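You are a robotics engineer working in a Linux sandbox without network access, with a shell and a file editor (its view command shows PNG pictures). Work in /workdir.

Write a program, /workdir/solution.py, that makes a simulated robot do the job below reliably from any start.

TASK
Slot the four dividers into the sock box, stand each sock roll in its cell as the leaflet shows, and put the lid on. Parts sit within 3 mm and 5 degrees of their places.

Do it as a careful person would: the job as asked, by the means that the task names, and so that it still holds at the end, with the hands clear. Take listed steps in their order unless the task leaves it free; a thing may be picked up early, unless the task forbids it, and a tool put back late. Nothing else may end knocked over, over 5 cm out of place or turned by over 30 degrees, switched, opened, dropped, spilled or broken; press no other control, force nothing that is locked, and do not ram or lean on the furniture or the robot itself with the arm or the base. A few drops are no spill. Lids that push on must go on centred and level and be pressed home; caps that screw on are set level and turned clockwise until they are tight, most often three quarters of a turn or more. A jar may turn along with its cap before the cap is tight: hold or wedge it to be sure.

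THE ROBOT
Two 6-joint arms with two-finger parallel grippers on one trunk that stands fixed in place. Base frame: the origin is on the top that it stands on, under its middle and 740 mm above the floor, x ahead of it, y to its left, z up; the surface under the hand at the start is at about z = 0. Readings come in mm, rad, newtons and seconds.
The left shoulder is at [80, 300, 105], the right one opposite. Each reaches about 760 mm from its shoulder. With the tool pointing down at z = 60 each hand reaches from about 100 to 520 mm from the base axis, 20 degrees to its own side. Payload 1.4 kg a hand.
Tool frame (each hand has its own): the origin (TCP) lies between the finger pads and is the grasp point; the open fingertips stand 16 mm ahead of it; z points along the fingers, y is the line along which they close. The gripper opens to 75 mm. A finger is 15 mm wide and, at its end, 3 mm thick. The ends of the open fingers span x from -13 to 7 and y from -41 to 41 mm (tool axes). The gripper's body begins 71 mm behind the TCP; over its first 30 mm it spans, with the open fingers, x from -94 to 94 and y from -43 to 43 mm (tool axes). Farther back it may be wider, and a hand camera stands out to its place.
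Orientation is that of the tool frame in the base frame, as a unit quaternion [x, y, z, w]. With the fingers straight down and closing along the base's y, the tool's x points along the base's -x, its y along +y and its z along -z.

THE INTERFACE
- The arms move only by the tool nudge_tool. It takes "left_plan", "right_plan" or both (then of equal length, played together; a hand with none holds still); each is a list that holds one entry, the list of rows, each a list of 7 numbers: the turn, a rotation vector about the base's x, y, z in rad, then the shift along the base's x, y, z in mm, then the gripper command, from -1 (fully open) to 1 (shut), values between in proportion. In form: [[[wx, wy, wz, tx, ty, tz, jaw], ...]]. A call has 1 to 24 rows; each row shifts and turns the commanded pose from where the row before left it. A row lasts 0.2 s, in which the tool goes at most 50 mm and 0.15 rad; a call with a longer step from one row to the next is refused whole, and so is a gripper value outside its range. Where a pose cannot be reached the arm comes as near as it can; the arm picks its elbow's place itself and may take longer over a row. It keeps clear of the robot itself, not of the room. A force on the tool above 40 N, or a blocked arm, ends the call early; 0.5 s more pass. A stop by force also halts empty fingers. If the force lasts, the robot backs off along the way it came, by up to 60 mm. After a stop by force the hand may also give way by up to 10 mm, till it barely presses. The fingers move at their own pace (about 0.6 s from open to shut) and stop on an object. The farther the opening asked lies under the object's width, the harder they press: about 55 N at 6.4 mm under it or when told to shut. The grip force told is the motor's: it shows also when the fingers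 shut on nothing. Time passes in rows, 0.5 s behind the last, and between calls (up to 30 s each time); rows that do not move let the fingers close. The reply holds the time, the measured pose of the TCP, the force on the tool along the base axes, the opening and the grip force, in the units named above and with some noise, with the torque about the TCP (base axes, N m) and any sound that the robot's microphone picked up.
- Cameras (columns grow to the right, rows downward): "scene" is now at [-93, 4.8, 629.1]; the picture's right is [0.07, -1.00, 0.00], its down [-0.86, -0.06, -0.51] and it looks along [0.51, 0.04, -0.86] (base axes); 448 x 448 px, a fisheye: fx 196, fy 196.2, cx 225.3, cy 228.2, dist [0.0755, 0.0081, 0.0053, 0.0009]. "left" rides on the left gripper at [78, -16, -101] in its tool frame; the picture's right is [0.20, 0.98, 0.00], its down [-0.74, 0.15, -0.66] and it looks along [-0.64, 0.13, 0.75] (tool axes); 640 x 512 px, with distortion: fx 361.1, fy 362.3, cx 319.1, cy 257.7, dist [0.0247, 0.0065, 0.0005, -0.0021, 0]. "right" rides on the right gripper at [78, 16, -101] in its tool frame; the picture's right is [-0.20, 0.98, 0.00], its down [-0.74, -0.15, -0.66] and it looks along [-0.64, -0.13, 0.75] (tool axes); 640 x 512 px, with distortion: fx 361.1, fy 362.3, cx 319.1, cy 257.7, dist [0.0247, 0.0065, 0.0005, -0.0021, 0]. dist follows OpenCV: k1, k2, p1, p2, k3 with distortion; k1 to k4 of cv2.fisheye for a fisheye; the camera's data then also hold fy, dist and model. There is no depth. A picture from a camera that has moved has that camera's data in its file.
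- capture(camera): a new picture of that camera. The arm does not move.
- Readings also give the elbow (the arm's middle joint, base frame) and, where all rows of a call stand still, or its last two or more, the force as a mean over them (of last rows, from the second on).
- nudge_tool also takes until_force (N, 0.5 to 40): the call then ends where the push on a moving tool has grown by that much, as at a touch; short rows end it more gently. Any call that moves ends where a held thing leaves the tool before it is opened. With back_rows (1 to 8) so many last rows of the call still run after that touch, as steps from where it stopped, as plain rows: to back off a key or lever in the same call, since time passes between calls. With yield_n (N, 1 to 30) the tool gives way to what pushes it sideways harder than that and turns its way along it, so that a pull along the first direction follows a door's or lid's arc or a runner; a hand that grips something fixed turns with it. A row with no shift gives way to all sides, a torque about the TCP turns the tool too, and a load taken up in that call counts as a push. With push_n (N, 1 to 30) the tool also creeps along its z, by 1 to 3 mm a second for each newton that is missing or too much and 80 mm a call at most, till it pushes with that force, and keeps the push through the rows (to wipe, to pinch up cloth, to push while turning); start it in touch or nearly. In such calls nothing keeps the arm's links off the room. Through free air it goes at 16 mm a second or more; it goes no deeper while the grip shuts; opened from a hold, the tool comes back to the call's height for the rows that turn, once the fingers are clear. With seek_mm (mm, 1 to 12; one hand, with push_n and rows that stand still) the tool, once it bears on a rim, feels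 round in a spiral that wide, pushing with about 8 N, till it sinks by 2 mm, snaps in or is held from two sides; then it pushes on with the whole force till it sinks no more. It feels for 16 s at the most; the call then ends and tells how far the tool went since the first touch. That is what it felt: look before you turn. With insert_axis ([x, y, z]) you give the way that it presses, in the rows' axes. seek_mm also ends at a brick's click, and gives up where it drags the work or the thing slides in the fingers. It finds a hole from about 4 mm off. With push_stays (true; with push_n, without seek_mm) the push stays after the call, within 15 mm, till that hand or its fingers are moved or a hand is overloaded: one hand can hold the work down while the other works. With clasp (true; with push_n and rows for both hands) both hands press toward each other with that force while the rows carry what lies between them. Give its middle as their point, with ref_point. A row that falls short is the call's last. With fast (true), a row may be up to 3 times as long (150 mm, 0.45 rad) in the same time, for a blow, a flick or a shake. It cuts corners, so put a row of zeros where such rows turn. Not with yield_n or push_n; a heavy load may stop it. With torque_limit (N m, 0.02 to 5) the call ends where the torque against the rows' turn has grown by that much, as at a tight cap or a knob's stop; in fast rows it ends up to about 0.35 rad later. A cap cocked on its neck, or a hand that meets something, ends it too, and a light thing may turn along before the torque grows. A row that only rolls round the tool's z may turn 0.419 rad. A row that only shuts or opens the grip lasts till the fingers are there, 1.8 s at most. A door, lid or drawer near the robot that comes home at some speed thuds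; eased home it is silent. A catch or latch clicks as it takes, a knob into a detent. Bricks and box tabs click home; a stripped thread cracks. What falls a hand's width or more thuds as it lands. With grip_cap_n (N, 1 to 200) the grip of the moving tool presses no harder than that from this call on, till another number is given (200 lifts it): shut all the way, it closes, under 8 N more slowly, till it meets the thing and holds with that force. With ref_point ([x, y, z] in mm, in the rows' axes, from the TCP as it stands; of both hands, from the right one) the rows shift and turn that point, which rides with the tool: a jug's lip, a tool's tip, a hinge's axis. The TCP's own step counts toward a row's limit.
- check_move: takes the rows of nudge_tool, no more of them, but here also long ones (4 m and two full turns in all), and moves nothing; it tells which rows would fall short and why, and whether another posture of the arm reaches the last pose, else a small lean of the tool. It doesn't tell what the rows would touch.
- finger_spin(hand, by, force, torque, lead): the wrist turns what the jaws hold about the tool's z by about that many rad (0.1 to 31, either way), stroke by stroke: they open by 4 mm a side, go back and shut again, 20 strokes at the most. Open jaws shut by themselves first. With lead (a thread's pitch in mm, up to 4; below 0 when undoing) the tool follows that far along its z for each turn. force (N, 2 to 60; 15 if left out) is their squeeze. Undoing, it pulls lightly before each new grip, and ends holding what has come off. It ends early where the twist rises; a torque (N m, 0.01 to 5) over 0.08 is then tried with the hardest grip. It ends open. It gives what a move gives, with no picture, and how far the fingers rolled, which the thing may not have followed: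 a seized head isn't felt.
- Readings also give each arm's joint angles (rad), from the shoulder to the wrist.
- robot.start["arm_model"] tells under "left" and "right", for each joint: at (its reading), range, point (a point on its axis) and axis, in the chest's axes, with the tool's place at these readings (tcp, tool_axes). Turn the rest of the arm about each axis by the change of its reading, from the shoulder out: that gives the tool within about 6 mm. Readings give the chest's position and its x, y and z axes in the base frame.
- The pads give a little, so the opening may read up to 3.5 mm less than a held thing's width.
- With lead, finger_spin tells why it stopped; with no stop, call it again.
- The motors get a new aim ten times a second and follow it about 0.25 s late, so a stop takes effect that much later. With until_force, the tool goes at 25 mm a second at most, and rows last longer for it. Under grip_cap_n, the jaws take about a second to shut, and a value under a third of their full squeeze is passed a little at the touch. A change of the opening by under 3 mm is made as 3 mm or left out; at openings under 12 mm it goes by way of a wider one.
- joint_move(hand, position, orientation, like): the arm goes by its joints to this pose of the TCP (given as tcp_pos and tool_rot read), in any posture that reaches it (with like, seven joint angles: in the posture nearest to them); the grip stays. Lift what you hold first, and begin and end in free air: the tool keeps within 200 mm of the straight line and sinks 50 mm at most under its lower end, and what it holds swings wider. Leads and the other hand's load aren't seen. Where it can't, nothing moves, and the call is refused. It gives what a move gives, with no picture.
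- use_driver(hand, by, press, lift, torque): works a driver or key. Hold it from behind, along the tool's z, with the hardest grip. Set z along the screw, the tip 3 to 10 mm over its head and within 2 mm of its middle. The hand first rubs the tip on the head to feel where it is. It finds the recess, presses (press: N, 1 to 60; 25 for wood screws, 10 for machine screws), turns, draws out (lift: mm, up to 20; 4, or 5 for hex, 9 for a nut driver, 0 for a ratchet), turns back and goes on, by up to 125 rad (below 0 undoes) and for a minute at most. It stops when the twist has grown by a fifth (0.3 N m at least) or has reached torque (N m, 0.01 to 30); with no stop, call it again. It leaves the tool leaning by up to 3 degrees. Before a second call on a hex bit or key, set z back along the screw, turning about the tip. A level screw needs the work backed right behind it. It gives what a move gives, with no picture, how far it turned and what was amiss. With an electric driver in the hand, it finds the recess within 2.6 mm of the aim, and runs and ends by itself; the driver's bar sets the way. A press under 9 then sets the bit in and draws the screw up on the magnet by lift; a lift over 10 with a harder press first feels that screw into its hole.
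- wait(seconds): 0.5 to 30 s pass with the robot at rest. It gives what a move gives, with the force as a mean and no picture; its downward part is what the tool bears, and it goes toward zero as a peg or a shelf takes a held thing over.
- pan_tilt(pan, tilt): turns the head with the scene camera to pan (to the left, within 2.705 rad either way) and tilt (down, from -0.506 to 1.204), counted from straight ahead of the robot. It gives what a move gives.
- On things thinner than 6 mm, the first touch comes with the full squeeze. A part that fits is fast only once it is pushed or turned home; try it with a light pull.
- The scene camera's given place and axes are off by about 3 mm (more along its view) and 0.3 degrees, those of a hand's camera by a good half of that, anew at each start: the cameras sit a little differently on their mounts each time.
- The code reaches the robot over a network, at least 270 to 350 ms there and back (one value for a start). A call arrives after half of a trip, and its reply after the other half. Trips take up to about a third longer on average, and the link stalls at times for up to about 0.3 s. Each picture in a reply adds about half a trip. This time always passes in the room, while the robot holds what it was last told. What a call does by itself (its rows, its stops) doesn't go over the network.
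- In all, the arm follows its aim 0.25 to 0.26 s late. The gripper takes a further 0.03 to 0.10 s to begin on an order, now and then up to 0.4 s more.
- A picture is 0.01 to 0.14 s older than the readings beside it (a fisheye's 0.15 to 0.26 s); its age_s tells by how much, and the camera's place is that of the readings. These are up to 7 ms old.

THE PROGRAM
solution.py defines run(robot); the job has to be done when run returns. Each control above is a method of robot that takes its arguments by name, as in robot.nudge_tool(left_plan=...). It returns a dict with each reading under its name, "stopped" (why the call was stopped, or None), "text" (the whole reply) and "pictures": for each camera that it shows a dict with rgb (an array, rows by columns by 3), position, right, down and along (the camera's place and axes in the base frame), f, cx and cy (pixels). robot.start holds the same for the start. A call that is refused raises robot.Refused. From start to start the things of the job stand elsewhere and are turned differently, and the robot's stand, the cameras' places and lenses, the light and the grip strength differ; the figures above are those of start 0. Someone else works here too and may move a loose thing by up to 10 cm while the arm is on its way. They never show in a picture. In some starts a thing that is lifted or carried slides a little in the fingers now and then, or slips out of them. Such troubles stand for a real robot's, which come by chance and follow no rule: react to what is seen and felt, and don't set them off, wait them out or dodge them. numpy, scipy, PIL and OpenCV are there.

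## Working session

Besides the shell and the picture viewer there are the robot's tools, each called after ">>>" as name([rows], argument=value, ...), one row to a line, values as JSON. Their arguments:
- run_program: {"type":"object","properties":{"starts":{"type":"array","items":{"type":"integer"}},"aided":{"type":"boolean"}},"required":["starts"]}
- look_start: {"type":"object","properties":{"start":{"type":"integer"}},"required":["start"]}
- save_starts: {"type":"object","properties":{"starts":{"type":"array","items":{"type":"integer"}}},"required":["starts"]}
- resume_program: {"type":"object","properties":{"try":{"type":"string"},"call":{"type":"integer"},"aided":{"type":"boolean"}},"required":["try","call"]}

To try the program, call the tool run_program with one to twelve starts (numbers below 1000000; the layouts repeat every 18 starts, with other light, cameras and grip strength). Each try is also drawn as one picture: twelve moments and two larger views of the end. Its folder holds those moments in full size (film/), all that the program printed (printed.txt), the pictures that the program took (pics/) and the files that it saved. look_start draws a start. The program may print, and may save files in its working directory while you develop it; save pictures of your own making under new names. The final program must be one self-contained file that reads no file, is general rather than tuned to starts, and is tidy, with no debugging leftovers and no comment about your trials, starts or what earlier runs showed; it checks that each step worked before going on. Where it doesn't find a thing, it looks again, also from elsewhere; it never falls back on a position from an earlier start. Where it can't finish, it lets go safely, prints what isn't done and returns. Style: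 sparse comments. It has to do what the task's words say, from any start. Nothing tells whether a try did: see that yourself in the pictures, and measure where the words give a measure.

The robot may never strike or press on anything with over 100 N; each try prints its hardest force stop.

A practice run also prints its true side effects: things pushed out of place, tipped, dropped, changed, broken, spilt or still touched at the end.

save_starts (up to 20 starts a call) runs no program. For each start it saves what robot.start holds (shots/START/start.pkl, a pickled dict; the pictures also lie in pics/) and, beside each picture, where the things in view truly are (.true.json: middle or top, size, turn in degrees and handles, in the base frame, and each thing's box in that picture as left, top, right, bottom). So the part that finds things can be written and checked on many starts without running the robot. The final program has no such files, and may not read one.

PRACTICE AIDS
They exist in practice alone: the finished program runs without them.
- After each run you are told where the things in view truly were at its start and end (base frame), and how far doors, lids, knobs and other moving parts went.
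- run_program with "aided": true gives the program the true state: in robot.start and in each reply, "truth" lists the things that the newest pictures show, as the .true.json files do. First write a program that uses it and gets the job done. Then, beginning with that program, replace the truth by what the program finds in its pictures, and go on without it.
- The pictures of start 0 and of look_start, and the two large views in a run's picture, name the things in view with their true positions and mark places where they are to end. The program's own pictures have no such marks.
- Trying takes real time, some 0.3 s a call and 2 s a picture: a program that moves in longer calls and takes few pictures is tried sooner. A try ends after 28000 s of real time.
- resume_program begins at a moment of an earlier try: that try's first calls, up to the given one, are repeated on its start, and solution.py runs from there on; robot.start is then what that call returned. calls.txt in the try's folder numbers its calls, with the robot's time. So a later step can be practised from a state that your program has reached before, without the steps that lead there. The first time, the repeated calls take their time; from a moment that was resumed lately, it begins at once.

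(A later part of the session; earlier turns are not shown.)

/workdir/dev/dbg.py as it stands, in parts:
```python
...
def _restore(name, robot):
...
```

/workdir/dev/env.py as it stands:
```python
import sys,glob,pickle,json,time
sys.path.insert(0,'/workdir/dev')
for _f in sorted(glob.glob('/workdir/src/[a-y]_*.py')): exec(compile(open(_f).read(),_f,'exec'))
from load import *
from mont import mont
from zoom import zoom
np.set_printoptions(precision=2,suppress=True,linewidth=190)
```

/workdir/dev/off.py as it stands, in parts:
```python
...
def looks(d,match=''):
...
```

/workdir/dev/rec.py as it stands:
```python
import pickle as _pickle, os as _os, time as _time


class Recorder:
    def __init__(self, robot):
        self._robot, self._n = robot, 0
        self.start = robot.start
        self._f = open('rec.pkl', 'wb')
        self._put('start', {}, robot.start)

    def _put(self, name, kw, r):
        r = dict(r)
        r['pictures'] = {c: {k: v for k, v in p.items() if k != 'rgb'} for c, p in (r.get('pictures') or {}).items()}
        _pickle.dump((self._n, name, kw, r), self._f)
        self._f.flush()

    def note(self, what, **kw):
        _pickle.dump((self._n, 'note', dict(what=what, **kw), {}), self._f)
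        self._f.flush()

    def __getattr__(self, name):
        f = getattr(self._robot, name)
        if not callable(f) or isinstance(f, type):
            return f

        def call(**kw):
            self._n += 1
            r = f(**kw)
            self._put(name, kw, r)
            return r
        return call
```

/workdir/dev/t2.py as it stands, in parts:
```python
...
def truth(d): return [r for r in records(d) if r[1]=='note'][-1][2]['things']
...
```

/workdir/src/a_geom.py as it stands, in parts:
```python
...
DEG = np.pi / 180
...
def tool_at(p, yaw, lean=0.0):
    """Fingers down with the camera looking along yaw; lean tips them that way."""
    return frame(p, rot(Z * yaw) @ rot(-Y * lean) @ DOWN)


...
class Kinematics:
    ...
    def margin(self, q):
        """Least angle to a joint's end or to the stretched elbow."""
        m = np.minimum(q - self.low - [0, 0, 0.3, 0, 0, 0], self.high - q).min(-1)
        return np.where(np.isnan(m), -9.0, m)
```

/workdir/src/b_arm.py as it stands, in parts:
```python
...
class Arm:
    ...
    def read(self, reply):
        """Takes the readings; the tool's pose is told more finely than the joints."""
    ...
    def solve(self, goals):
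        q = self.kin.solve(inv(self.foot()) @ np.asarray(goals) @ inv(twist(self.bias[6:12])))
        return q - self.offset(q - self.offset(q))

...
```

```bash
cd /workdir && cat > /tmp/a.py <<'E'
exec(open('/workdir/dev/off.py').read())
n,tag,job,arm=next(looks('runs/016_start18'))
k=arm.kin; print(k.low/DEG,k.high/DEG)
for dy,lean in ((0,0),(0,10),(0,-10),(90,0),(90,10)):
    print('dy',dy,'lean',lean)
    for z in (45,90,130,150):
        q=k.solve([tool_at(k.base+[r,0,z],dy*DEG,lean*DEG) for r in range(80,260,20)]); m=k.margin(q)
        w=np.argmin(np.minimum(np.nan_to_num(q)-k.low-[0,0,.3,0,0,0],k.high-np.nan_to_num(q)),1)
        print('  z',z,' '.join('%5.2f/%d'%a for a in zip(m,w)))
E
python3 /tmp/a.py; for k in 3 8 12 13; do grep "choose" /tmp/fake$k/log.txt | tail -3; done; grep choose /tmp/fake5/log.txt | tail -2;  grep -v "settle\|glide" /tmp/fake16/log.txt | grep -B4 Traceback | cut -c1-180
```

```text
[-148.  -88.    2.  -88.    2. -118.] [173. 118. 175.  88. 178. 118.]
dy 0 lean 0
  z 45  0.37/3  0.42/3  0.46/3  0.49/3  0.52/3  0.53/3  0.54/3  0.54/3  0.54/3
  z 90  0.18/3  0.23/3  0.27/3  0.30/3  0.33/3  0.34/3  0.35/3  0.36/3  0.36/3
  z 130  0.03/3  0.07/3  0.11/3  0.14/3  0.16/3  0.18/3  0.19/3  0.20/3  0.20/3
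  z 150 -0.04/3 -0.00/3  0.03/3  0.06/3  0.09/3  0.10/3  0.12/3  0.12/3  0.12/3
dy 0 lean 10
  z 45  0.37/3  0.45/3  0.51/2  0.56/2  0.61/2  0.65/3  0.67/3  0.69/3  0.70/3
  z 90  0.21/3  0.27/3  0.33/3  0.38/3  0.42/3  0.45/3  0.48/3  0.50/3  0.51/3
  z 130  0.08/3  0.13/3  0.18/3  0.23/3  0.27/3  0.30/3  0.32/3  0.34/3  0.35/3
  z 150  0.01/3  0.07/3  0.11/3  0.15/3  0.19/3  0.22/3  0.24/3  0.26/3  0.27/3
dy 0 lean -10
  z 45  0.34/3  0.37/3  0.40/3  0.41/3  0.42/3  0.42/3  0.41/3  0.40/3  0.38/3
  z 90  0.14/3  0.17/3  0.20/3  0.22/3  0.23/3  0.23/3  0.23/3  0.22/3  0.21/3
  z 130 -0.02/3  0.01/3  0.04/3  0.05/3  0.06/3  0.07/3  0.07/3  0.06/3  0.05/3
  z 150 -0.10/3 -0.07/3 -0.04/3 -0.03/3 -0.01/3 -0.01/3 -0.01/3 -0.02/3 -0.03/3
dy 90 lean 0
  z 45  0.25/3  0.32/3  0.38/3  0.43/3  0.47/3  0.50/3  0.52/3  0.53/3  0.54/3
  z 90  0.08/3  0.14/3  0.19/3  0.23/3  0.27/3  0.30/3  0.33/3  0.34/3  0.35/3
  z 130 -0.06/3 -0.01/3  0.04/3  0.08/3  0.11/3  0.14/3  0.17/3  0.18/3  0.19/3
  z 150 -0.12/3 -0.08/3 -0.03/3  0.00/3  0.04/3  0.07/3  0.09/3  0.10/3  0.12/3
dy 90 lean 10
  z 45  0.22/3  0.29/3  0.35/3  0.40/3  0.45/3  0.48/3  0.50/3  0.52/3  0.53/3
  z 90  0.05/3  0.11/3  0.17/3  0.21/3  0.25/3  0.29/3  0.31/3  0.33/3  0.34/3
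  z 130 -0.08/3 -0.03/3  0.02/3  0.06/3  0.10/3  0.13/3  0.15/3  0.17/3  0.18/3
  z 150 -0.14/3 -0.09/3 -0.05/3 -0.01/3  0.02/3  0.05/3  0.08/3  0.09/3  0.10/3
     choose right green [ 466.4 -187.1    0. ] cost 17 [-2.7 -0.7 53.6] (yaw 15 lean 10) (yaw 60 lean 10) t 0.1
     choose right green [ 466.4 -187.1    0. ] cost 17 [-2.7 -0.7 53.6] (yaw 15 lean 10) (yaw 60 lean 10) t 0.1
     choose left green [ 143.9 -111.9    0. ] none
     choose right blue [ 363.1 -315.1    0. ] cost 13 [-1.9  0.5 54. ] (yaw -15 lean 0) (yaw 60 lean 0) t 0.1
     choose right blue [ 363.1 -315.1    0. ] cost 14 [-1.9  0.5 54. ] (yaw -15 lean 0) (yaw 60 lean 0) t 0.1
     choose left blue [ 191.9 -111.9    0. ] none
     choose right blue [ 392.2 -297.3    0. ] cost 13 [-2.  0. 54.] (yaw -0 lean 0) (yaw 60 lean 0) t 0.1
     choose right blue [ 392.2 -297.3    0. ] cost 13 [-2.  0. 54.] (yaw -0 lean 0) (yaw 75 lean 0) t 0.1
     choose left blue [ 144. -112.    0.] none
     choose right pink [ 484.  -241.5    0. ] cost 16 [-2.7 -0.7 53.6] (yaw 15 lean 10) (yaw 45 lean 10) t 0.1
     choose right pink [ 484.  -241.5    0. ] cost 16 [-2.7 -0.7 53.6] (yaw 15 lean 10) (yaw 45 lean 10) t 0.1
     choose left pink [264. -88.   0.] none
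     choose left long [134.4 409.9   8. ] none
     choose left long [379.2 510.4   0. ] cost 38 [-71.   0.  39.] (yaw 94 lean 0) (yaw -90 lean 0) t 0.1
     ROLL black off [-0.3  0.1  0. ] tool [ 0.4  0.  -0.1] score 0.67
CHECKPOINT call 271 step 5 cpu 64
     choose left grey [-54.7 -73.8   0. ] cost 84 [-1.7  1.7 53.8] (yaw -45 lean 5) (yaw -45 lean 5) t 0.1
     choose left grey [-54.7 -73.8   0. ] cost 84 [-1.7  1.7 53.8] (yaw -45 lean 5) (yaw -45 lean 5) t 0.1
Traceback (most recent call last):
```

```bash
cd /workdir && cat /tmp/fake*/log.txt | grep "choose left" | grep -v "long\|short\|lid\|none" | sed 's/.*cost \([0-9]*\).*/\1/' | sort -n | uniq -c | awk '{printf "%s:%s ", $2,$1}'; echo; grep -h "find_rolls\|CHECK\|choose" /tmp/fake10/log.txt | cut -c1-175 | sed 's/box.*tcp/tcp/; s/w 75.*rolls/rolls/' | sed -n '14,32p'; grep -h -B3 Traceback /tmp/fake0/log.txt | cut -c1-170
cat > /tmp/a.py <<'E'
exec(open('/workdir/dev/off.py').read())
job,S=_restore(sorted(glob.glob('/tmp/fake10/cp_*'))[4],None)
im=np.dstack([job.top*80+job.unseen*100,job.top*80,np.clip(job.hints+0.3,0,1)*255]).astype(np.uint8)
for t in truth(DS[10]):
    if 'roll' in t['name']: cv2.circle(im,(int((t['centre'][1]+640)/4),int((t['centre'][0]+240)/4)),7,(0,255,0),1)
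cv2.imwrite('/tmp/m.png',cv2.resize(im[::-1,::-1],None,fx=2,fy=2))
E
python3 /tmp/a.py
```

```text
26:6 27:10 29:2 30:14 38:10 39:20 40:14 41:6 42:8 44:2 46:8 48:2 49:4 52:2 54:2 55:2 58:2 84:2 104:1 
     choose left short [231.9 593.3   8. ] cost 27 [-74.8   0.   38.6] (yaw 90 lean 10) (yaw 0 lean 10) t 0.1
CHECKPOINT call 113 step 4 cpu 11
115 left  stand:1251/find_rolls:1214         tcp [380.6  31.  163.3] rolls 5
117 left  stand:1251/find_rolls:1214         tcp [140.7 136.3 168.1] rolls 8
119 left  stand:1251/find_rolls:1214         tcp [293.7  68.7 168.2] rolls 9
121 left  stand:1251/find_rolls:1214         tcp [ 55.3 -88.6 163.4] rolls 9
123 left  stand:1251/find_rolls:1214         tcp [415.3 -70.2 144.5] rolls 9
125 left  stand:1251/find_rolls:1214         tcp [ 301.9 -177.7  144.5] rolls 10
127 left  stand:1251/find_rolls:1214         tcp [160.5  47.1 168.2] rolls 10
129 left  stand:1251/find_rolls:1214         tcp [244.2 -44.  168.2] rolls 10
132 left  stand:1251/find_rolls:1214         tcp [268.2 691.2 163.4] rolls 10
134 left  stand:1251/find_rolls:1214         tcp [351.5 140.  168.1] rolls 10
136 left  stand:1251/find_rolls:1214         tcp [436.4 191.5 163.3] rolls 10
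138 left  stand:1251/find_rolls:1214         tcp [273.6 589.9 168.2] rolls 10
140 left  stand:1251/find_rolls:1214         tcp [295.6 780.7 144.5] rolls 10
143 left  stand:1251/find_rolls:1214         tcp [246.8 147.9 168.1] rolls 10
145 left  stand:1251/find_rolls:1214         tcp [ 90.9 -86.6 168.2] rolls 10
147 left  stand:1251/find_rolls:1214         tcp [158.  166.1 168.2] rolls 10
149 left  stand:1251/find_rolls:1214         tcp [ 36.1 107.  168.2] rolls 10
     choose left white [556.8  60.1   0. ] cost 39 [-4.4  1.2 51.9] (yaw -15 lean 35) (yaw -30 lean 35) t 0.2
     choose left white [556.8  60.1   0. ] cost 39 [-4.4  1.2 51.9] (yaw -15 lean 35) (yaw -30 lean 35) t 0.2
149 left  stand:1259/take:1106               box -- hits   0 share 0.00 strain  0.0 moved [ 0. -0. -0.] [ 0. -0.  0.] tcp [528.4  67.7 111.9] w 75.0 F [0 0 0] rolls 6
Traceback (most recent call last):Traceback (most recent call last):
  File "/tmp/a.py", line 4, in <module>
    for t in truth(DS[10]):
             ^^^^^
NameError: name 'truth' is not defined
```

View /tmp/m.png

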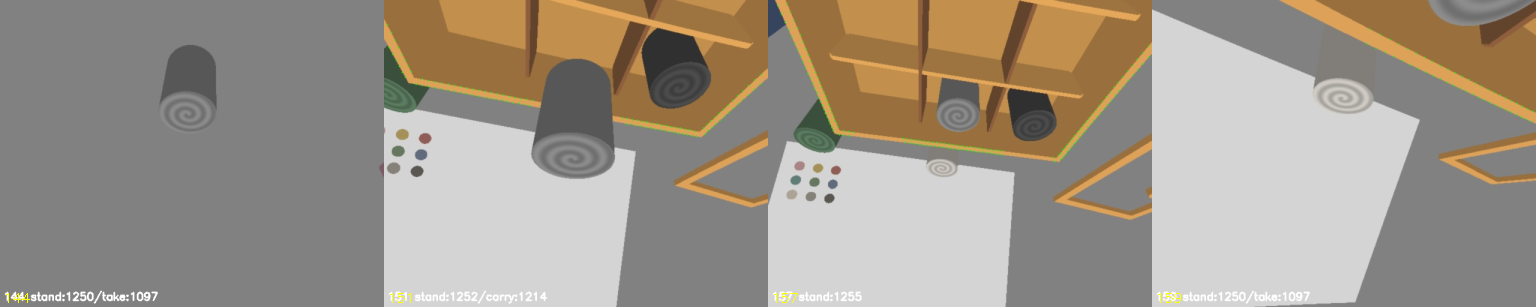

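```bash
cd /workdir && ls -la . src dev && wc -l src/*.py dev/*.py && cat mk.sh && cat src/a_geom.py
```

```text
.:
total 112
drwxr-xr-x  9 agent agent  4096 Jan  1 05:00 .
drwxr-xr-x 22 root  root   4096 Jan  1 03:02 ..
drwxr-xr-x  2 agent agent  4096 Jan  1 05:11 __pycache__
drwxr-xr-x  2 agent agent  4096 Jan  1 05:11 dev
-rwxr-xr-x  1 agent agent   120 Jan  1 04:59 mk.sh
drwxr-xr-x  2 agent agent  4096 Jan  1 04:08 pics
drwxr-xr-x 37 agent agent  4096 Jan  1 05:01 runs
drwxr-xr-x 20 agent agent  4096 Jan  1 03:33 shots
-rw-r--r--  1 agent agent 70522 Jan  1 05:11 solution.py
drwxr-xr-x  2 agent agent  4096 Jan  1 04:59 src
drwxr-xr-x  3 agent agent  4096 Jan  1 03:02 start0

dev:
total 74804
drwxr-xr-x 2 agent agent     4096 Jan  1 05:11 .
drwxr-xr-x 9 agent agent     4096 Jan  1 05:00 ..
-rw-r--r-- 1 agent agent     1806 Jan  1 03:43 basic.py
-rw-r--r-- 1 agent agent 14810666 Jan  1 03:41 boxviews.pkl
-rw-r--r-- 1 agent agent    60850 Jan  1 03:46 cal.pkl
-rw-r--r-- 1 agent agent     2182 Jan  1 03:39 cam.py
-rw-r--r-- 1 agent agent     4813 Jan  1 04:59 dbg.py
-rw-r--r-- 1 agent agent      288 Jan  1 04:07 env.py
-rw-r--r-- 1 agent agent     1191 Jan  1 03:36 ex1.py
-rw-r--r-- 1 agent agent     1615 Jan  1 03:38 ex2.py
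-rw-r--r-- 1 agent agent     1397 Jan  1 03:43 ex3.py
-rw-r--r-- 1 agent agent     1503 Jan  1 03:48 ex4.py
-rw-r--r-- 1 agent agent     2111 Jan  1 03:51 ex5.py
-rw-r--r-- 1 agent agent     8159 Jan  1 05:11 fake.py
-rwxr-xr-x 1 agent agent      473 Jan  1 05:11 fakeall.sh
-rw-r--r-- 1 agent agent     5603 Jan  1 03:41 fit.py
-rw-r--r-- 1 agent agent     2124 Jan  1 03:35 kin.py
-rw-r--r-- 1 agent agent     3022 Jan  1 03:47 lib.py
-rw-r--r-- 1 agent agent      998 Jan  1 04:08 load.py
-rw-r--r-- 1 agent agent      780 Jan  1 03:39 mont.py
-rw-r--r-- 1 agent agent     1482 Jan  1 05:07 off.py
-rw-r--r-- 1 agent agent 61350250 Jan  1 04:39 patches.pkl
-rw-r--r-- 1 agent agent    68483 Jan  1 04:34 poses.pkl
-rw-r--r-- 1 agent agent      736 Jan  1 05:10 r1.py
-rw-r--r-- 1 agent agent      772 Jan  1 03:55 reach.py
-rw-r--r-- 1 agent agent      935 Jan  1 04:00 rec.py
-rw-r--r-- 1 agent agent      914 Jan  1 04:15 replay.py
-rw-r--r-- 1 agent agent    54884 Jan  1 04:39 spiral.npy
-rw-r--r-- 1 agent agent      881 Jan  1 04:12 t1.py
-rw-r--r-- 1 agent agent     2885 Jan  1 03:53 t10.py
-rw-r--r-- 1 agent agent      921 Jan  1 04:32 t11.py
-rw-r--r-- 1 agent agent     1756 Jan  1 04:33 t12.py
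-rw-r--r-- 1 agent agent     1036 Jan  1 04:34 t13.py
-rw-r--r-- 1 agent agent     1874 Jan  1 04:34 t14.py
-rw-r--r-- 1 agent agent     1043 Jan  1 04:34 t14b.py
-rw-r--r-- 1 agent agent     2390 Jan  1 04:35 t14c.py
-rw-r--r-- 1 agent agent      493 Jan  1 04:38 t15.py
-rw-r--r-- 1 agent agent      479 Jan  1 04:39 t16.py
-rw-r--r-- 1 agent agent     1410 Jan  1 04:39 t17.py
-rw-r--r-- 1 agent agent     1220 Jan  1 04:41 t18.py
-rw-r--r-- 1 agent agent      962 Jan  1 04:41 t18r.py
-rw-r--r-- 1 agent agent      709 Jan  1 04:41 t19.py
-rw-r--r-- 1 agent agent      948 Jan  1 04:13 t2.py
-rw-r--r-- 1 agent agent     1246 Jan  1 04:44 t20.py
-rw-r--r-- 1 agent agent      646 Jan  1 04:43 t21.py
-rw-r--r-- 1 agent agent      808 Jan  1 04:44 t22.py
-rw-r--r-- 1 agent agent      934 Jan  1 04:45 t23.py
-rw-r--r-- 1 agent agent      840 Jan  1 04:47 t24.py
-rw-r--r-- 1 agent agent      509 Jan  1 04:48 t25.py
-rw-r--r-- 1 agent agent      825 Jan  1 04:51 t26.py
-rw-r--r-- 1 agent agent      919 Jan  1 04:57 t27.py
-rw-r--r-- 1 agent agent     1147 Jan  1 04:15 t3.py
-rw-r--r-- 1 agent agent      318 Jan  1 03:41 t4.py
-rw-r--r-- 1 agent agent      721 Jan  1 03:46 t5.py
-rw-r--r-- 1 agent agent      952 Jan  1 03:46 t6.py
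-rw-r--r-- 1 agent agent     1405 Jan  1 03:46 t7.py
-rw-r--r-- 1 agent agent     1796 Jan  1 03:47 t8.py
-rw-r--r-- 1 agent agent     1111 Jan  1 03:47 t9.py
-rw-r--r-- 1 agent agent     1135 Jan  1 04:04 x1.py
-rw-r--r-- 1 agent agent     4825 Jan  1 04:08 x2.py
-rw-r--r-- 1 agent agent      804 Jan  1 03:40 zoom.py

src:
total 80
drwxr-xr-x 2 agent agent  4096 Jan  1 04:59 .
drwxr-xr-x 9 agent agent  4096 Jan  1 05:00 ..
-rw-r--r-- 1 agent agent  5768 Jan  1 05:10 a_geom.py
-rw-r--r-- 1 agent agent 14722 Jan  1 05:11 b_arm.py
-rw-r--r-- 1 agent agent  7806 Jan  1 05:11 c_view.py
-rw-r--r-- 1 agent agent 13507 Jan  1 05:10 d_find.py
-rw-r--r-- 1 agent agent  2204 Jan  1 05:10 e_things.py
-rw-r--r-- 1 agent agent 20031 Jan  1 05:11 f_job.py
   165 src/a_geom.py
   273 src/b_arm.py
   148 src/c_view.py
   255 src/d_find.py
    60 src/e_things.py
   405 src/f_job.py
    37 dev/basic.py
    50 dev/cam.py
    85 dev/dbg.py
     7 dev/env.py
    22 dev/ex1.py
    26 dev/ex2.py
    27 dev/ex3.py
    22 dev/ex4.py
    34 dev/ex5.py
   105 dev/fake.py
   128 dev/fit.py
    62 dev/kin.py
    61 dev/lib.py
    22 dev/load.py
    14 dev/mont.py
    29 dev/off.py
    17 dev/r1.py
    12 dev/reach.py
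    31 dev/rec.py
    17 dev/replay.py
    20 dev/t1.py
    49 dev/t10.py
    20 dev/t11.py
    38 dev/t12.py
    20 dev/t13.py
    33 dev/t14.py
    16 dev/t14b.py
    37 dev/t14c.py
     9 dev/t15.py
    10 dev/t16.py
    22 dev/t17.py
    18 dev/t18.py
    14 dev/t18r.py
    11 dev/t19.py
    16 dev/t2.py
    21 dev/t20.py
    11 dev/t21.py
    14 dev/t22.py
    11 dev/t23.py
    11 dev/t24.py
     9 dev/t25.py
    19 dev/t26.py
    15 dev/t27.py
    27 dev/t3.py
     8 dev/t4.py
    13 dev/t5.py
    16 dev/t6.py
    31 dev/t7.py
    31 dev/t8.py
    17 dev/t9.py
    27 dev/x1.py
    80 dev/x2.py
    15 dev/zoom.py
  2823 total
#!/bin/bash
cd /workdir; cat src/[a-y]_*.py dev/rec.py dev/dbg.py "$@" > solution.py; python3 -m py_compile solution.py
"""Assembles the sock organiser: dividers, sock rolls, lid. Lengths are in mm, angles in rad."""
import cv2
import numpy as np
from scipy.ndimage import map_coordinates, maximum_filter, uniform_filter1d
from scipy.optimize import linear_sum_assignment
from scipy.signal import fftconvolve
from scipy.spatial.transform import Rotation as Rot

DEG = np.pi / 180
X, Y, Z = np.eye(3)
DOWN = np.diag([-1.0, 1.0, -1.0])

# The product's measures. The box's x runs from its label to its back, a divider's x along it.
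BOX, WALL, RIM, FLOOR = np.array([116.0, 137.0]), 7.0, 80.0, 6.5
PITCH = np.array([74.0, 88.0])
LENGTH, THICK, TALL, CHAMFER = {'long': 258.0, 'short': 216.0}, {'long': 4.0, 'short': 3.5}, 48.0, 3.0
ROLL_R, ROLL_H, GROOVE, SPIRAL = 24.0, 64.0, 62.0, 8.4
LID_BAR, LID_TOP, LID_PLUG, KNOB_R, KNOB_TOP = 19.0, 11.0, 5.0, 14.0, 35.0
SHEET, SHEET_LEAN, PANEL = np.array([420.0, 297.0]), 28.5 * DEG, np.array([0, -151.3, 64.5])


class Trouble(Exception):
    """A step did not work out."""


# ---------------------------------------------------------------- geometry

def unit(v):
    v = np.asarray(v, float)
    return v / (np.linalg.norm(v, axis=-1, keepdims=True) + 1e-12)


def rot(v):
    return Rot.from_rotvec(v).as_matrix()


def rotvec(R):
    return Rot.from_matrix(R).as_rotvec()


def frame(p=(0, 0, 0), R=None):
    T = np.eye(4)
    T[:3, 3] = p
    if R is not None:
        T[:3, :3] = R
    return T


def upright(p, yaw=0.0):
    return frame(p, rot(Z * yaw))


def yaw_of(T):
    return np.arctan2(T[1, 0], T[0, 0])


def wrap(a, period=2 * np.pi):
    return (a + period / 2) % period - period / 2


def inv(T):
    return frame(-T[:3, :3].T @ T[:3, 3], T[:3, :3].T)


def apply(T, P):
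    return np.asarray(P, float) @ T[:3, :3].T + T[:3, 3]


def shifted(T, d):
    return frame(T[:3, 3] + d, T[:3, :3])


def twist(d):
    return frame(d[3:], rot(d[:3]))


def untwist(T):
    return np.r_[rotvec(T[:3, :3]), T[:3, 3]]


def adjoint(T):
    """Carries a twist from the frame T into the frame in which T is given."""
    A = np.kron(np.eye(2), T[:3, :3])
    A[3:, :3] = np.cross(T[:3, 3], T[:3, :3].T).T
    return A


def spread(turn, shift):
    """Covariance of a twist, from deviations in degrees and mm."""
    return np.diag(np.r_[np.ones(3) * turn * DEG, np.ones(3) * shift] ** 2)


def tool_at(p, yaw, lean=0.0):
    """Fingers down with the camera looking along yaw; lean tips them that way."""
    return frame(p, rot(Z * yaw) @ rot(-Y * lean) @ DOWN)


def grid(*axes):
    return np.stack(np.meshgrid(*axes, indexing='ij'), -1).reshape(-1, len(axes)).astype(float)


def ring(radius, z, n=16):
    a = np.arange(n) * 2 * np.pi / n
    return np.c_[radius * np.cos(a), radius * np.sin(a), np.full(n, z)]


class Kinematics:
    JOINTS = [0, 1, 3, 4, 5, 6]

    def __init__(self, model, chest):
        self.home = np.array(model['at'])[self.JOINTS]
        self.low, self.high = np.array(model['range'])[self.JOINTS].T
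        self.point = np.array(model['point'])[self.JOINTS] + chest
        self.axis = unit(np.array(model['axis'])[self.JOINTS])
        self.tool = frame(model['tcp'] + chest, Rot.from_matrix(np.array(model['tool_axes']).T).as_matrix())
        self.base = self.point[0] * [1, 1, 0]
        self.cross = np.array([np.cross(a, np.eye(3)).T for a in self.axis])

    def chain(self, q):
        """Tool frames, joint points and joint axes for rows of joint angles."""
        d = np.atleast_2d(q) - self.home
        T = np.tile(np.eye(4), (len(d), 1, 1))
        points, axes = [], []
        for j, K in enumerate(self.cross):
            points.append(T[:, :3, :3] @ self.point[j] + T[:, :3, 3])
            axes.append(T[:, :3, :3] @ self.axis[j])
            step = np.tile(np.eye(4), (len(d), 1, 1))
            step[:, :3, :3] += np.sin(d[:, j, None, None]) * K + (1 - np.cos(d[:, j, None, None])) * (K @ K)
            step[:, :3, 3] = self.point[j] - step[:, :3, :3] @ self.point[j]
            T = T @ step
        return T @ self.tool, np.stack(points, 1), np.stack(axes, 1)

    def pose(self, q):
        return self.chain(q)[0][0]

    def jacobian(self, q):
        """Twist of the tool in its own frame for each joint."""
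        T, P, A = (a[0] for a in self.chain(q))
        return np.c_[A @ T[:3, :3], np.cross(A, T[:3, 3] - P) @ T[:3, :3]].T

    def solve(self, goals):
        """Joint angles for each tool frame; NaN where there are none."""
        goals = np.asarray(goals).reshape(-1, 4, 4)
        wrist = goals[:, :3, :3] @ apply(inv(self.tool), self.point[5]) + goals[:, :3, 3] - self.base
        ahead = self.tool[:3, 3] - self.base
        q = np.tile(self.home, (len(goals), 1))
        q[:, 0] += self.axis[0, 2] * (np.arctan2(wrist[:, 1], wrist[:, 0]) - np.arctan2(ahead[1], ahead[0]))
        T, _, A = self.chain(q)
        q[:, 5] += np.arctan2((np.cross(T[:, :3, 1], goals[:, :3, 1]) * A[:, 5]).sum(1), (T[:, :3, 1] * goals[:, :3, 1]).sum(1))
        for _ in range(25):
            T, P, A = self.chain(q)
            e = np.c_[rotvec(goals[:, :3, :3] @ T[:, :3, :3].transpose(0, 2, 1)), (goals - T)[:, :3, 3] / 200]
            if np.abs(e).max() < 2e-5:
                break
            J = np.concatenate([A, np.cross(A, T[:, None, :3, 3] - P) / 200], 2)
            dq = np.linalg.solve(J @ J.transpose(0, 2, 1) + 1e-3 * np.eye(6), J @ e[..., None])[..., 0]
            q += dq * np.minimum(1, 0.4 / (np.abs(dq).max(1, keepdims=True) + 1e-9))
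        q[:, 5] = wrap(q[:, 5])
        q[np.abs(e).max(1) > 1e-3] = np.nan
        return q

    def margin(self, q):
        """Least angle to a joint's end or to the stretched elbow."""
        m = np.minimum(q - self.low - [0, 0, 0.3, 0, 0, 0], self.high - q).min(-1)
        return np.where(np.isnan(m), -9.0, m)
```

```bash
cd /workdir && cat src/b_arm.py
```

```text
# ---------------------------------------------------------------- arms

LINK = 45.0


class Solid:
    """A block about the frame T, widened by a radius."""

    def __init__(self, T, half, radius=0.0):
        self.T, self.back, self.half, self.radius = T, inv(T), np.array(half, float), radius

    def hull(self):
        P = grid(*[[-1, 0, 1]] * 3) * self.half
        return apply(self.T, (P[:, None] + ring(self.radius, 0, 8)).reshape(-1, 3))

    def gap(self, P):
        d = np.abs(apply(self.back, P)) - self.half
        a, b, c = np.moveaxis(d, -1, 0)
        flat = np.hypot(np.maximum(a, 0), np.maximum(b, 0)) + np.minimum(np.maximum(a, b), 0) - self.radius
        return np.hypot(np.maximum(flat, 0), np.maximum(c, 0)) + np.minimum(np.maximum(flat, c), 0)


def block(T, half, height, radius=0.0):
    return Solid(T @ frame(Z * height / 2), [*half, height / 2], radius)


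def post(p, radius, height):
    return block(frame([p[0], p[1], 0]), [0, 0], height, radius)


MAST = [Solid(frame([-83, 0, 305], rot(-Y * 0.32)), [17, 15, 270]), block(frame(), [36, 36], 70), post([0, 0], 52, 40)]


def link_points(P):
    """Points along the links, from the wrist to the shoulder."""
    return np.stack([P[:, 5], P[:, 4]] + [P[:, j] + s * (P[:, j - 1] - P[:, j]) for j in (3, 2) for s in np.arange(5) / 5] + [P[:, 1]], 1)


def hand_hulls(width):
    """Convex parts of the hand that its camera sees, in the tool frame."""
    tip = [[9, 0, 17], [9, 3, 17], [-5, 0, 17], [-5, 3, 17]]
    knee = [[9, 0, -13], [9, 8, -13], [-26, 0, -10], [-26, 8, -13]]
    root = [[10, 28, -52], [10, 28, -72], [10, 0, -72], [-62, 0, -62], [-62, 28, -62]]
    parts = [(np.array(P) + [0, width / 2, 0]) * [1, s, 1] for s in (1, -1) for P in (tip + knee, knee + root)]
    return parts + [grid([-60, 10], np.array([-38, 28]) + width / 2, [-63, -75]), grid([-90, 8], [-46, 46], [-70, -85])]


def hand_balls(width, side):
    """Rows of x, y, z and radius that fill the hand, in the tool frame."""
    finger = np.array([[6.5, 1.5, 14.5, 1.5], [-2.5, 1.5, 14.5, 1.5], [5.5, 2.5, 2, 2.5], [-11, 2.5, 2, 2.5], [4, 3.8, -12, 3.8],
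                       [-9, 3.8, -12, 3.8], [-22, 3.8, -12, 3.8], [1, 7, -26, 7], [-15, 7, -26, 7], [-30, 7, -28, 7],
                       [-2, 12, -45, 12], [-22, 12, -45, 12], [-42, 12, -48, 12], [-4, 14, -62, 14], [-48, 14, -62, 14]])
    finger[:, 1] += width / 2
    body = np.c_[grid([-78, -52, -26, 0], [-30, 0, 30], [-86]), np.full(12, 17)]
    return np.r_[finger, finger * [1, -1, 1, 1], body, [[78, -16 * side, -101, 22], [45, -10 * side, -112, 16]]]


class Arm:
    # How far off may be: the joints' zeros, the tool's frame, the arm's foot, and each joint by its play.
    ERRORS = np.r_[np.array([0.5, 0.2, 0.5, 2, 2, 2, 0.3, 0.3, 0.3]) * DEG, 2, 2, 2, np.array([0.3, 1, 0.1]) * DEG, 7, 7, 2,
                   np.array([0.13, 0.13, 0.08, 0.16, 0.2, 0.1]) * DEG]
    SAG = 0.0019 * DEG  # of the shoulder, for each mm that the wrist stands out

    def __init__(self, robot, name, chest):
        self.robot, self.name, self.side = robot, name, 1 if name == 'left' else -1
        self.kin = Kinematics(robot.start['arm_model'][name], chest)
        self.read(robot.start)
        self.aim, self.opening, self.adrift, self.calibrated = self.q.copy(), 75.0, False, False
        self.held, self.hold = None, None  # the thing in the fingers, and its frame in the tool's
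        self.lag = np.outer([-1, 1], [2, 3, 3, 5, 6, 12]) / 1000
        self.mount = inv(self.told) @ View(robot.start['pictures'][name]).T
        self.bias, self.doubt, self.seen_at = np.zeros(24), np.diag(self.ERRORS ** 2), self.q
        self.raised = self.kin.solve([tool_at(self.kin.base + [r, 0, z], 0, lean * DEG) for r, z, lean in
                                      ((270, 195, 15), (350, 215, 28), (200, 190, 10), (300, 260, 40), (430, 230, 40))])

    def read(self, reply):
        """Takes the readings; the tool's pose is told more finely than the joints."""
        name = self.name
        q = np.array(reply[name + '_joint angles'])[Kinematics.JOINTS]
        self.told = frame(reply[name + '_tcp_pos'], Rot.from_quat(reply[name + '_tool_rot']).as_matrix())
        weight = np.array([1000, 1000, 1000, 8, 8, 8])
        J = self.kin.jacobian(q) * weight[:, None]
        self.q = q + np.linalg.solve(J.T @ J + 800 ** 2 * np.eye(6), J.T @ (weight * untwist(inv(self.kin.pose(q)) @ self.told)))
        self.reply, self.width, self.force = reply, reply[name + '_width'], np.array(reply[name + '_wrist_force'])

    def offset(self, q):
        wrist = self.kin.chain(np.nan_to_num(q))[1][:, 5] - self.kin.base
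        return self.bias[:6] + self.bias[18:] + np.outer(self.SAG * np.hypot(wrist[:, 0], wrist[:, 1]), np.eye(6)[1])

    def foot(self):
        return frame(self.kin.base) @ twist(self.bias[12:18]) @ frame(-self.kin.base)

    def chain(self, q):
        """True tool frames and joint points, as far as the camera has shown them."""
        T, P, _ = self.kin.chain(q + self.offset(q))
        return self.foot() @ T @ twist(self.bias[6:12]), apply(self.foot(), P)

    def pose(self, q=None):
        return self.chain(self.q if q is None else q)[0][0]

    def solve(self, goals):
        q = self.kin.solve(inv(self.foot()) @ np.asarray(goals) @ inv(twist(self.bias[6:12])))
        return q - self.offset(q - self.offset(q))

    def effect(self):
        """Twist of the camera for each error."""
        J = self.kin.jacobian(self.q)
        return adjoint(inv(self.mount)) @ np.c_[J, np.eye(6), adjoint(inv(self.pose()) @ frame(self.kin.base)), J]

    def camera(self):
        """The camera's frame and its covariance; the joints' play is known only near where it was last seen."""
        keep = np.r_[np.ones(18), np.full(6, np.exp(-np.linalg.norm(self.q - self.seen_at) / 0.5 - 0.05))]
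        self.bias, self.seen_at = self.bias * keep, self.q
        self.doubt = self.doubt * np.outer(keep, keep) + np.diag((1 - keep ** 2) * self.ERRORS ** 2)
        return self.pose() @ self.mount, self.effect() @ self.doubt @ self.effect().T

    def learn(self, error, C):
        """Takes in by what twist the camera was seen to be off."""
        H = self.effect()
        gain = self.doubt @ H.T @ np.linalg.inv(H @ self.doubt @ H.T + C)
        self.bias = self.bias + gain @ error
        self.doubt = self.doubt - gain @ H @ self.doubt

    def centre(self, y):
        """Moves the tool's frame sideways to where the pads were seen to meet."""
        self.bias[10] += y
        self.mount, self.hold = shifted(self.mount, -Y * y), shifted(self.hold, -Y * y)

    def gaps(self, q, solids, width=None):
        """For rows of joint angles: the least gap of arm and load to itself or the solids, and the height of hand and load."""
        T, P = self.chain(np.nan_to_num(q))
        balls = hand_balls(self.opening if width is None else width, self.side)
        if self.held:
            balls = np.r_[balls, np.c_[apply(self.hold, self.held.balls[:, :3]), self.held.balls[:, 3]]]
        hand = np.einsum('nij,kj->nki', T[:, :3, :3], balls[:, :3]) + T[:, None, :3, 3]
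        links = link_points(P)
        points, radii = np.concatenate([hand, links], 1), np.r_[balls[:, 3], np.full(links.shape[1], LINK)]
        own = np.linalg.norm(hand[:, :, None] - links[:, None, -5:], axis=3).min(2) - LINK
        gap = np.minimum(links[..., 2].min(1) - LINK, (np.minimum(own, post(self.kin.base, 55, 130).gap(hand)) - balls[:, 3]).min(1))
        for solid in solids:
            gap = np.minimum(gap, (solid.gap(points) - radii).min(1))
        return np.c_[gap, (hand[..., 2] - balls[:, 3]).min(1)]

    def body(self):
        """The arm as solids."""
        T, P = self.chain(self.q)
        links = [Solid(frame(p), [0, 0, LINK], LINK) for p in link_points(P)[0]]
        return links + [Solid(T[0] @ frame([0, 0, -55]), [100, 60, 75]), post(self.kin.base, 55, 130),
                        block(frame(self.kin.base - Y * 50 * self.side), [38, 54], 8)]

    def send(self, aims, rest=0, **options):
        """Plays rows of aimed joint angles, then rests."""
        T = self.kin.chain([self.aim, *aims])[0]
        jaw = float(1 - self.opening / 37.5)
        rows = [[*map(float, rotvec(b[:3, :3] @ a[:3, :3].T)), *map(float, (b - a)[:3, 3]), jaw] for a, b in zip(T, T[1:])]
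        rows += [[0.0] * 6 + [jaw]] * rest
        for i in range(0, len(rows), 24):
            self.read(self.robot.nudge_tool(**{self.name + '_plan': [rows[i:i + 24]]}, **options))
            if self.reply['stopped'] or 'out of reach' in self.reply['text']:
                self.aim, self.adrift = self.q - self.lag.mean(0), True
                raise Trouble(f"{self.name} arm stopped: {self.reply['stopped'] or 'out of reach'}")
        if len(aims):
            self.aim = np.array(aims[-1])

    def steps(self, a, b, pace):
        """Joint angles from a to b, so close that the tool goes about pace mm from one to the next."""
        T = self.kin.chain(np.linspace(a, b, 9))[0]
        way = np.linalg.norm(np.diff(T[:, :3, 3], axis=0), axis=1).max()
        turn = np.linalg.norm(rotvec(T[1:, :3, :3] @ T[:-1, :3, :3].transpose(0, 2, 1)), axis=1).max()
        return np.linspace(a, b, 1 + max(1, int(np.ceil(8 * max(way, 310 * turn) / pace))))[1:]

    def follow(self, path, pace=40.0, rest=2, learn=0.0):
        """Follows joint angles, aiming past each by what friction holds the joint back."""
        aims, at, aim, way = [], self.q, self.aim, np.zeros(6)
        for q in path:
            go = np.abs(q - at) > 0.0007
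            way = np.where(go, np.sign(q - at), way)
            new = np.where(go, q - np.where(way > 0, *self.lag), aim)
            aims += list(self.steps(aim, new, pace))
            at, aim = np.where(go, q, at), new
        self.send(aims, rest)
        miss = np.clip(self.q - self.aim - np.where(way > 0, *self.lag), -0.006, 0.006) * (way != 0)
        self.lag += learn * miss * np.array([np.where(way > 0, 1, 0.5), np.where(way > 0, 0.5, 1)])

    def glide(self, goal, pace=15.0, rest=2):
        """Goes straight to a pose."""
        T = self.pose()
        d = untwist(inv(T) @ goal)
        n = int(max(np.linalg.norm(d[3:]), 310 * np.linalg.norm(d[:3])) / pace * 1.1) + 1
        path = self.solve([T @ twist(d * (k + 1) / n) for k in range(n)])
        if self.kin.margin(path).min() < -0.01:
            raise Trouble(f'{self.name} arm cannot reach')
        self.follow(path, min(2 * pace + 6, 42), rest)

    def settle(self, goal, point=(0, 0, 0), near=0.7, turn=0.006, tries=5):
        """Creeps to a pose; the big joints make up, at the point, for steps that are too fine for the wrist."""
        for _ in range(tries):
            e = untwist(inv(self.pose()) @ goal)
            off = e[3:] + np.cross(e[:3], point)
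            if np.linalg.norm(off) < near and np.linalg.norm(e[:3]) < turn:
                break
            J = self.kin.jacobian(self.q)
            dq = np.linalg.solve(J, e)
            dq[3:] *= np.abs(dq[3:]) > 0.6 * turn
            J = J[3:] + np.cross(J[:3].T, point).T
            dq[:3] = np.linalg.solve(J[:, :3], off - J[:, 3:] @ dq[3:])
            self.follow([self.q + np.clip(dq, -0.1, 0.1)], 8, 1, learn=0.5)

    def way_up(self, T, height, back=0.0):
        """Joint angles that rise from a pose; they tip the tool and draw it in no more than the reach asks for."""
        out, behind = unit((T[:3, 3] - self.kin.base) * [1, 1, 0]), unit(np.cross(Z, T[:3, 1]))
        for tip in sorted(np.arange(-21, 31, 3) * DEG, key=abs):
            q = self.solve([frame(T[:3, 3] + Z * height * s + (behind * back - out * tip * 150) * s ** 2,
                                  rot(np.cross(out, Z) * tip * s ** 2) @ T[:3, :3]) for s in np.linspace(0, 1, 7)])
            if self.kin.margin(q).min() > 0.02:
                return q
        raise Trouble(f'{self.name} arm cannot reach')

    def travel(self, goal, solids, room=15.0):
        """Goes to joint angles above the rolls, by way of raised poses where the straight way is blocked."""
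        if self.adrift:
            self.read(self.robot.joint_move(hand=self.name, position=self.reply[self.name + '_tcp_pos'],
                                            orientation=self.reply[self.name + '_tool_rot']))
            self.adrift = False
        start, known = self.q, {}
        ends = self.gaps([start, goal], solids) - 2

        def free(a, b):
            if (key := (a.tobytes(), b.tobytes())) not in known:
                q = self.steps(a, b, 10)
                k = np.arange(len(q))[:, None]
                need = np.minimum(ends[0] + 1.5 * k + 999 * (a is not start), ends[1] + 1.5 * k[::-1] + 999 * (b is not goal))
                known[key] = (self.gaps(q, solids) >= np.minimum(need, [room, room + ROLL_H])).all()
            return known[key]

        def vias(raised, *ends):
            return [np.r_[a[0], raised[1:5], b[5]] for a, b in ends]

        middle, ways = (start + goal) / 2, [[]]
        for q in self.raised:
            ways += [vias(q, (a, a)) for a in (middle, start, goal)]
            ways += [vias(q, (start, start), (goal, goal)), vias(q, (start, start), (start, goal), (goal, goal)),
                     vias(q, (start, start), (goal, start), (goal, goal)), vias(q, (start, start), (start, 0 * q), (goal, 0 * q), (goal, goal))]
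            ways += [vias(q, (start, start)) + vias(p, (goal, goal)) for p in self.raised]
        for way in sorted(([start, *w, goal] for w in ways), key=lambda w: np.linalg.norm(np.diff(w, axis=0), axis=1).sum()):
            if all(free(a, b) for a, b in zip(way, way[1:])):
                return self.follow(way[1:])
        raise Trouble(f'no free way for the {self.name} arm')

    def grip(self, opening):
        self.opening = opening
        self.send([], 3)

    def look(self, picture, table):
        view = View(picture, table)
        view.T, view.C = self.camera()
        for P in hand_hulls(self.width):
            view.hide(apply(inv(self.mount), P), 6)
        return view

    def fix(self, view, model, T):
        """Corrects the arm's pose and the view's by a thing that stands at T."""
        A = adjoint(inv(view.T) @ T)
        back = np.linalg.inv(A)
        fit = Fit(view, model, T, back @ view.C @ back.T + spread(0.15, 0.7), 50 if view.C[2, 2] > DEG ** 2 / 4 else 25)
        if fit.hits >= 25 and fit.share > 0.4 and fit.strain < 45:
            C = np.linalg.inv(fit.H + np.linalg.inv(spread(30, 300)))
            self.learn(-A @ C @ fit.pull, A @ (C + spread(0.05, 0.2)) @ A.T)
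            view.T, view.C = self.pose() @ self.mount, self.effect() @ self.doubt @ self.effect().T
            fit.good = True
        return fit
```

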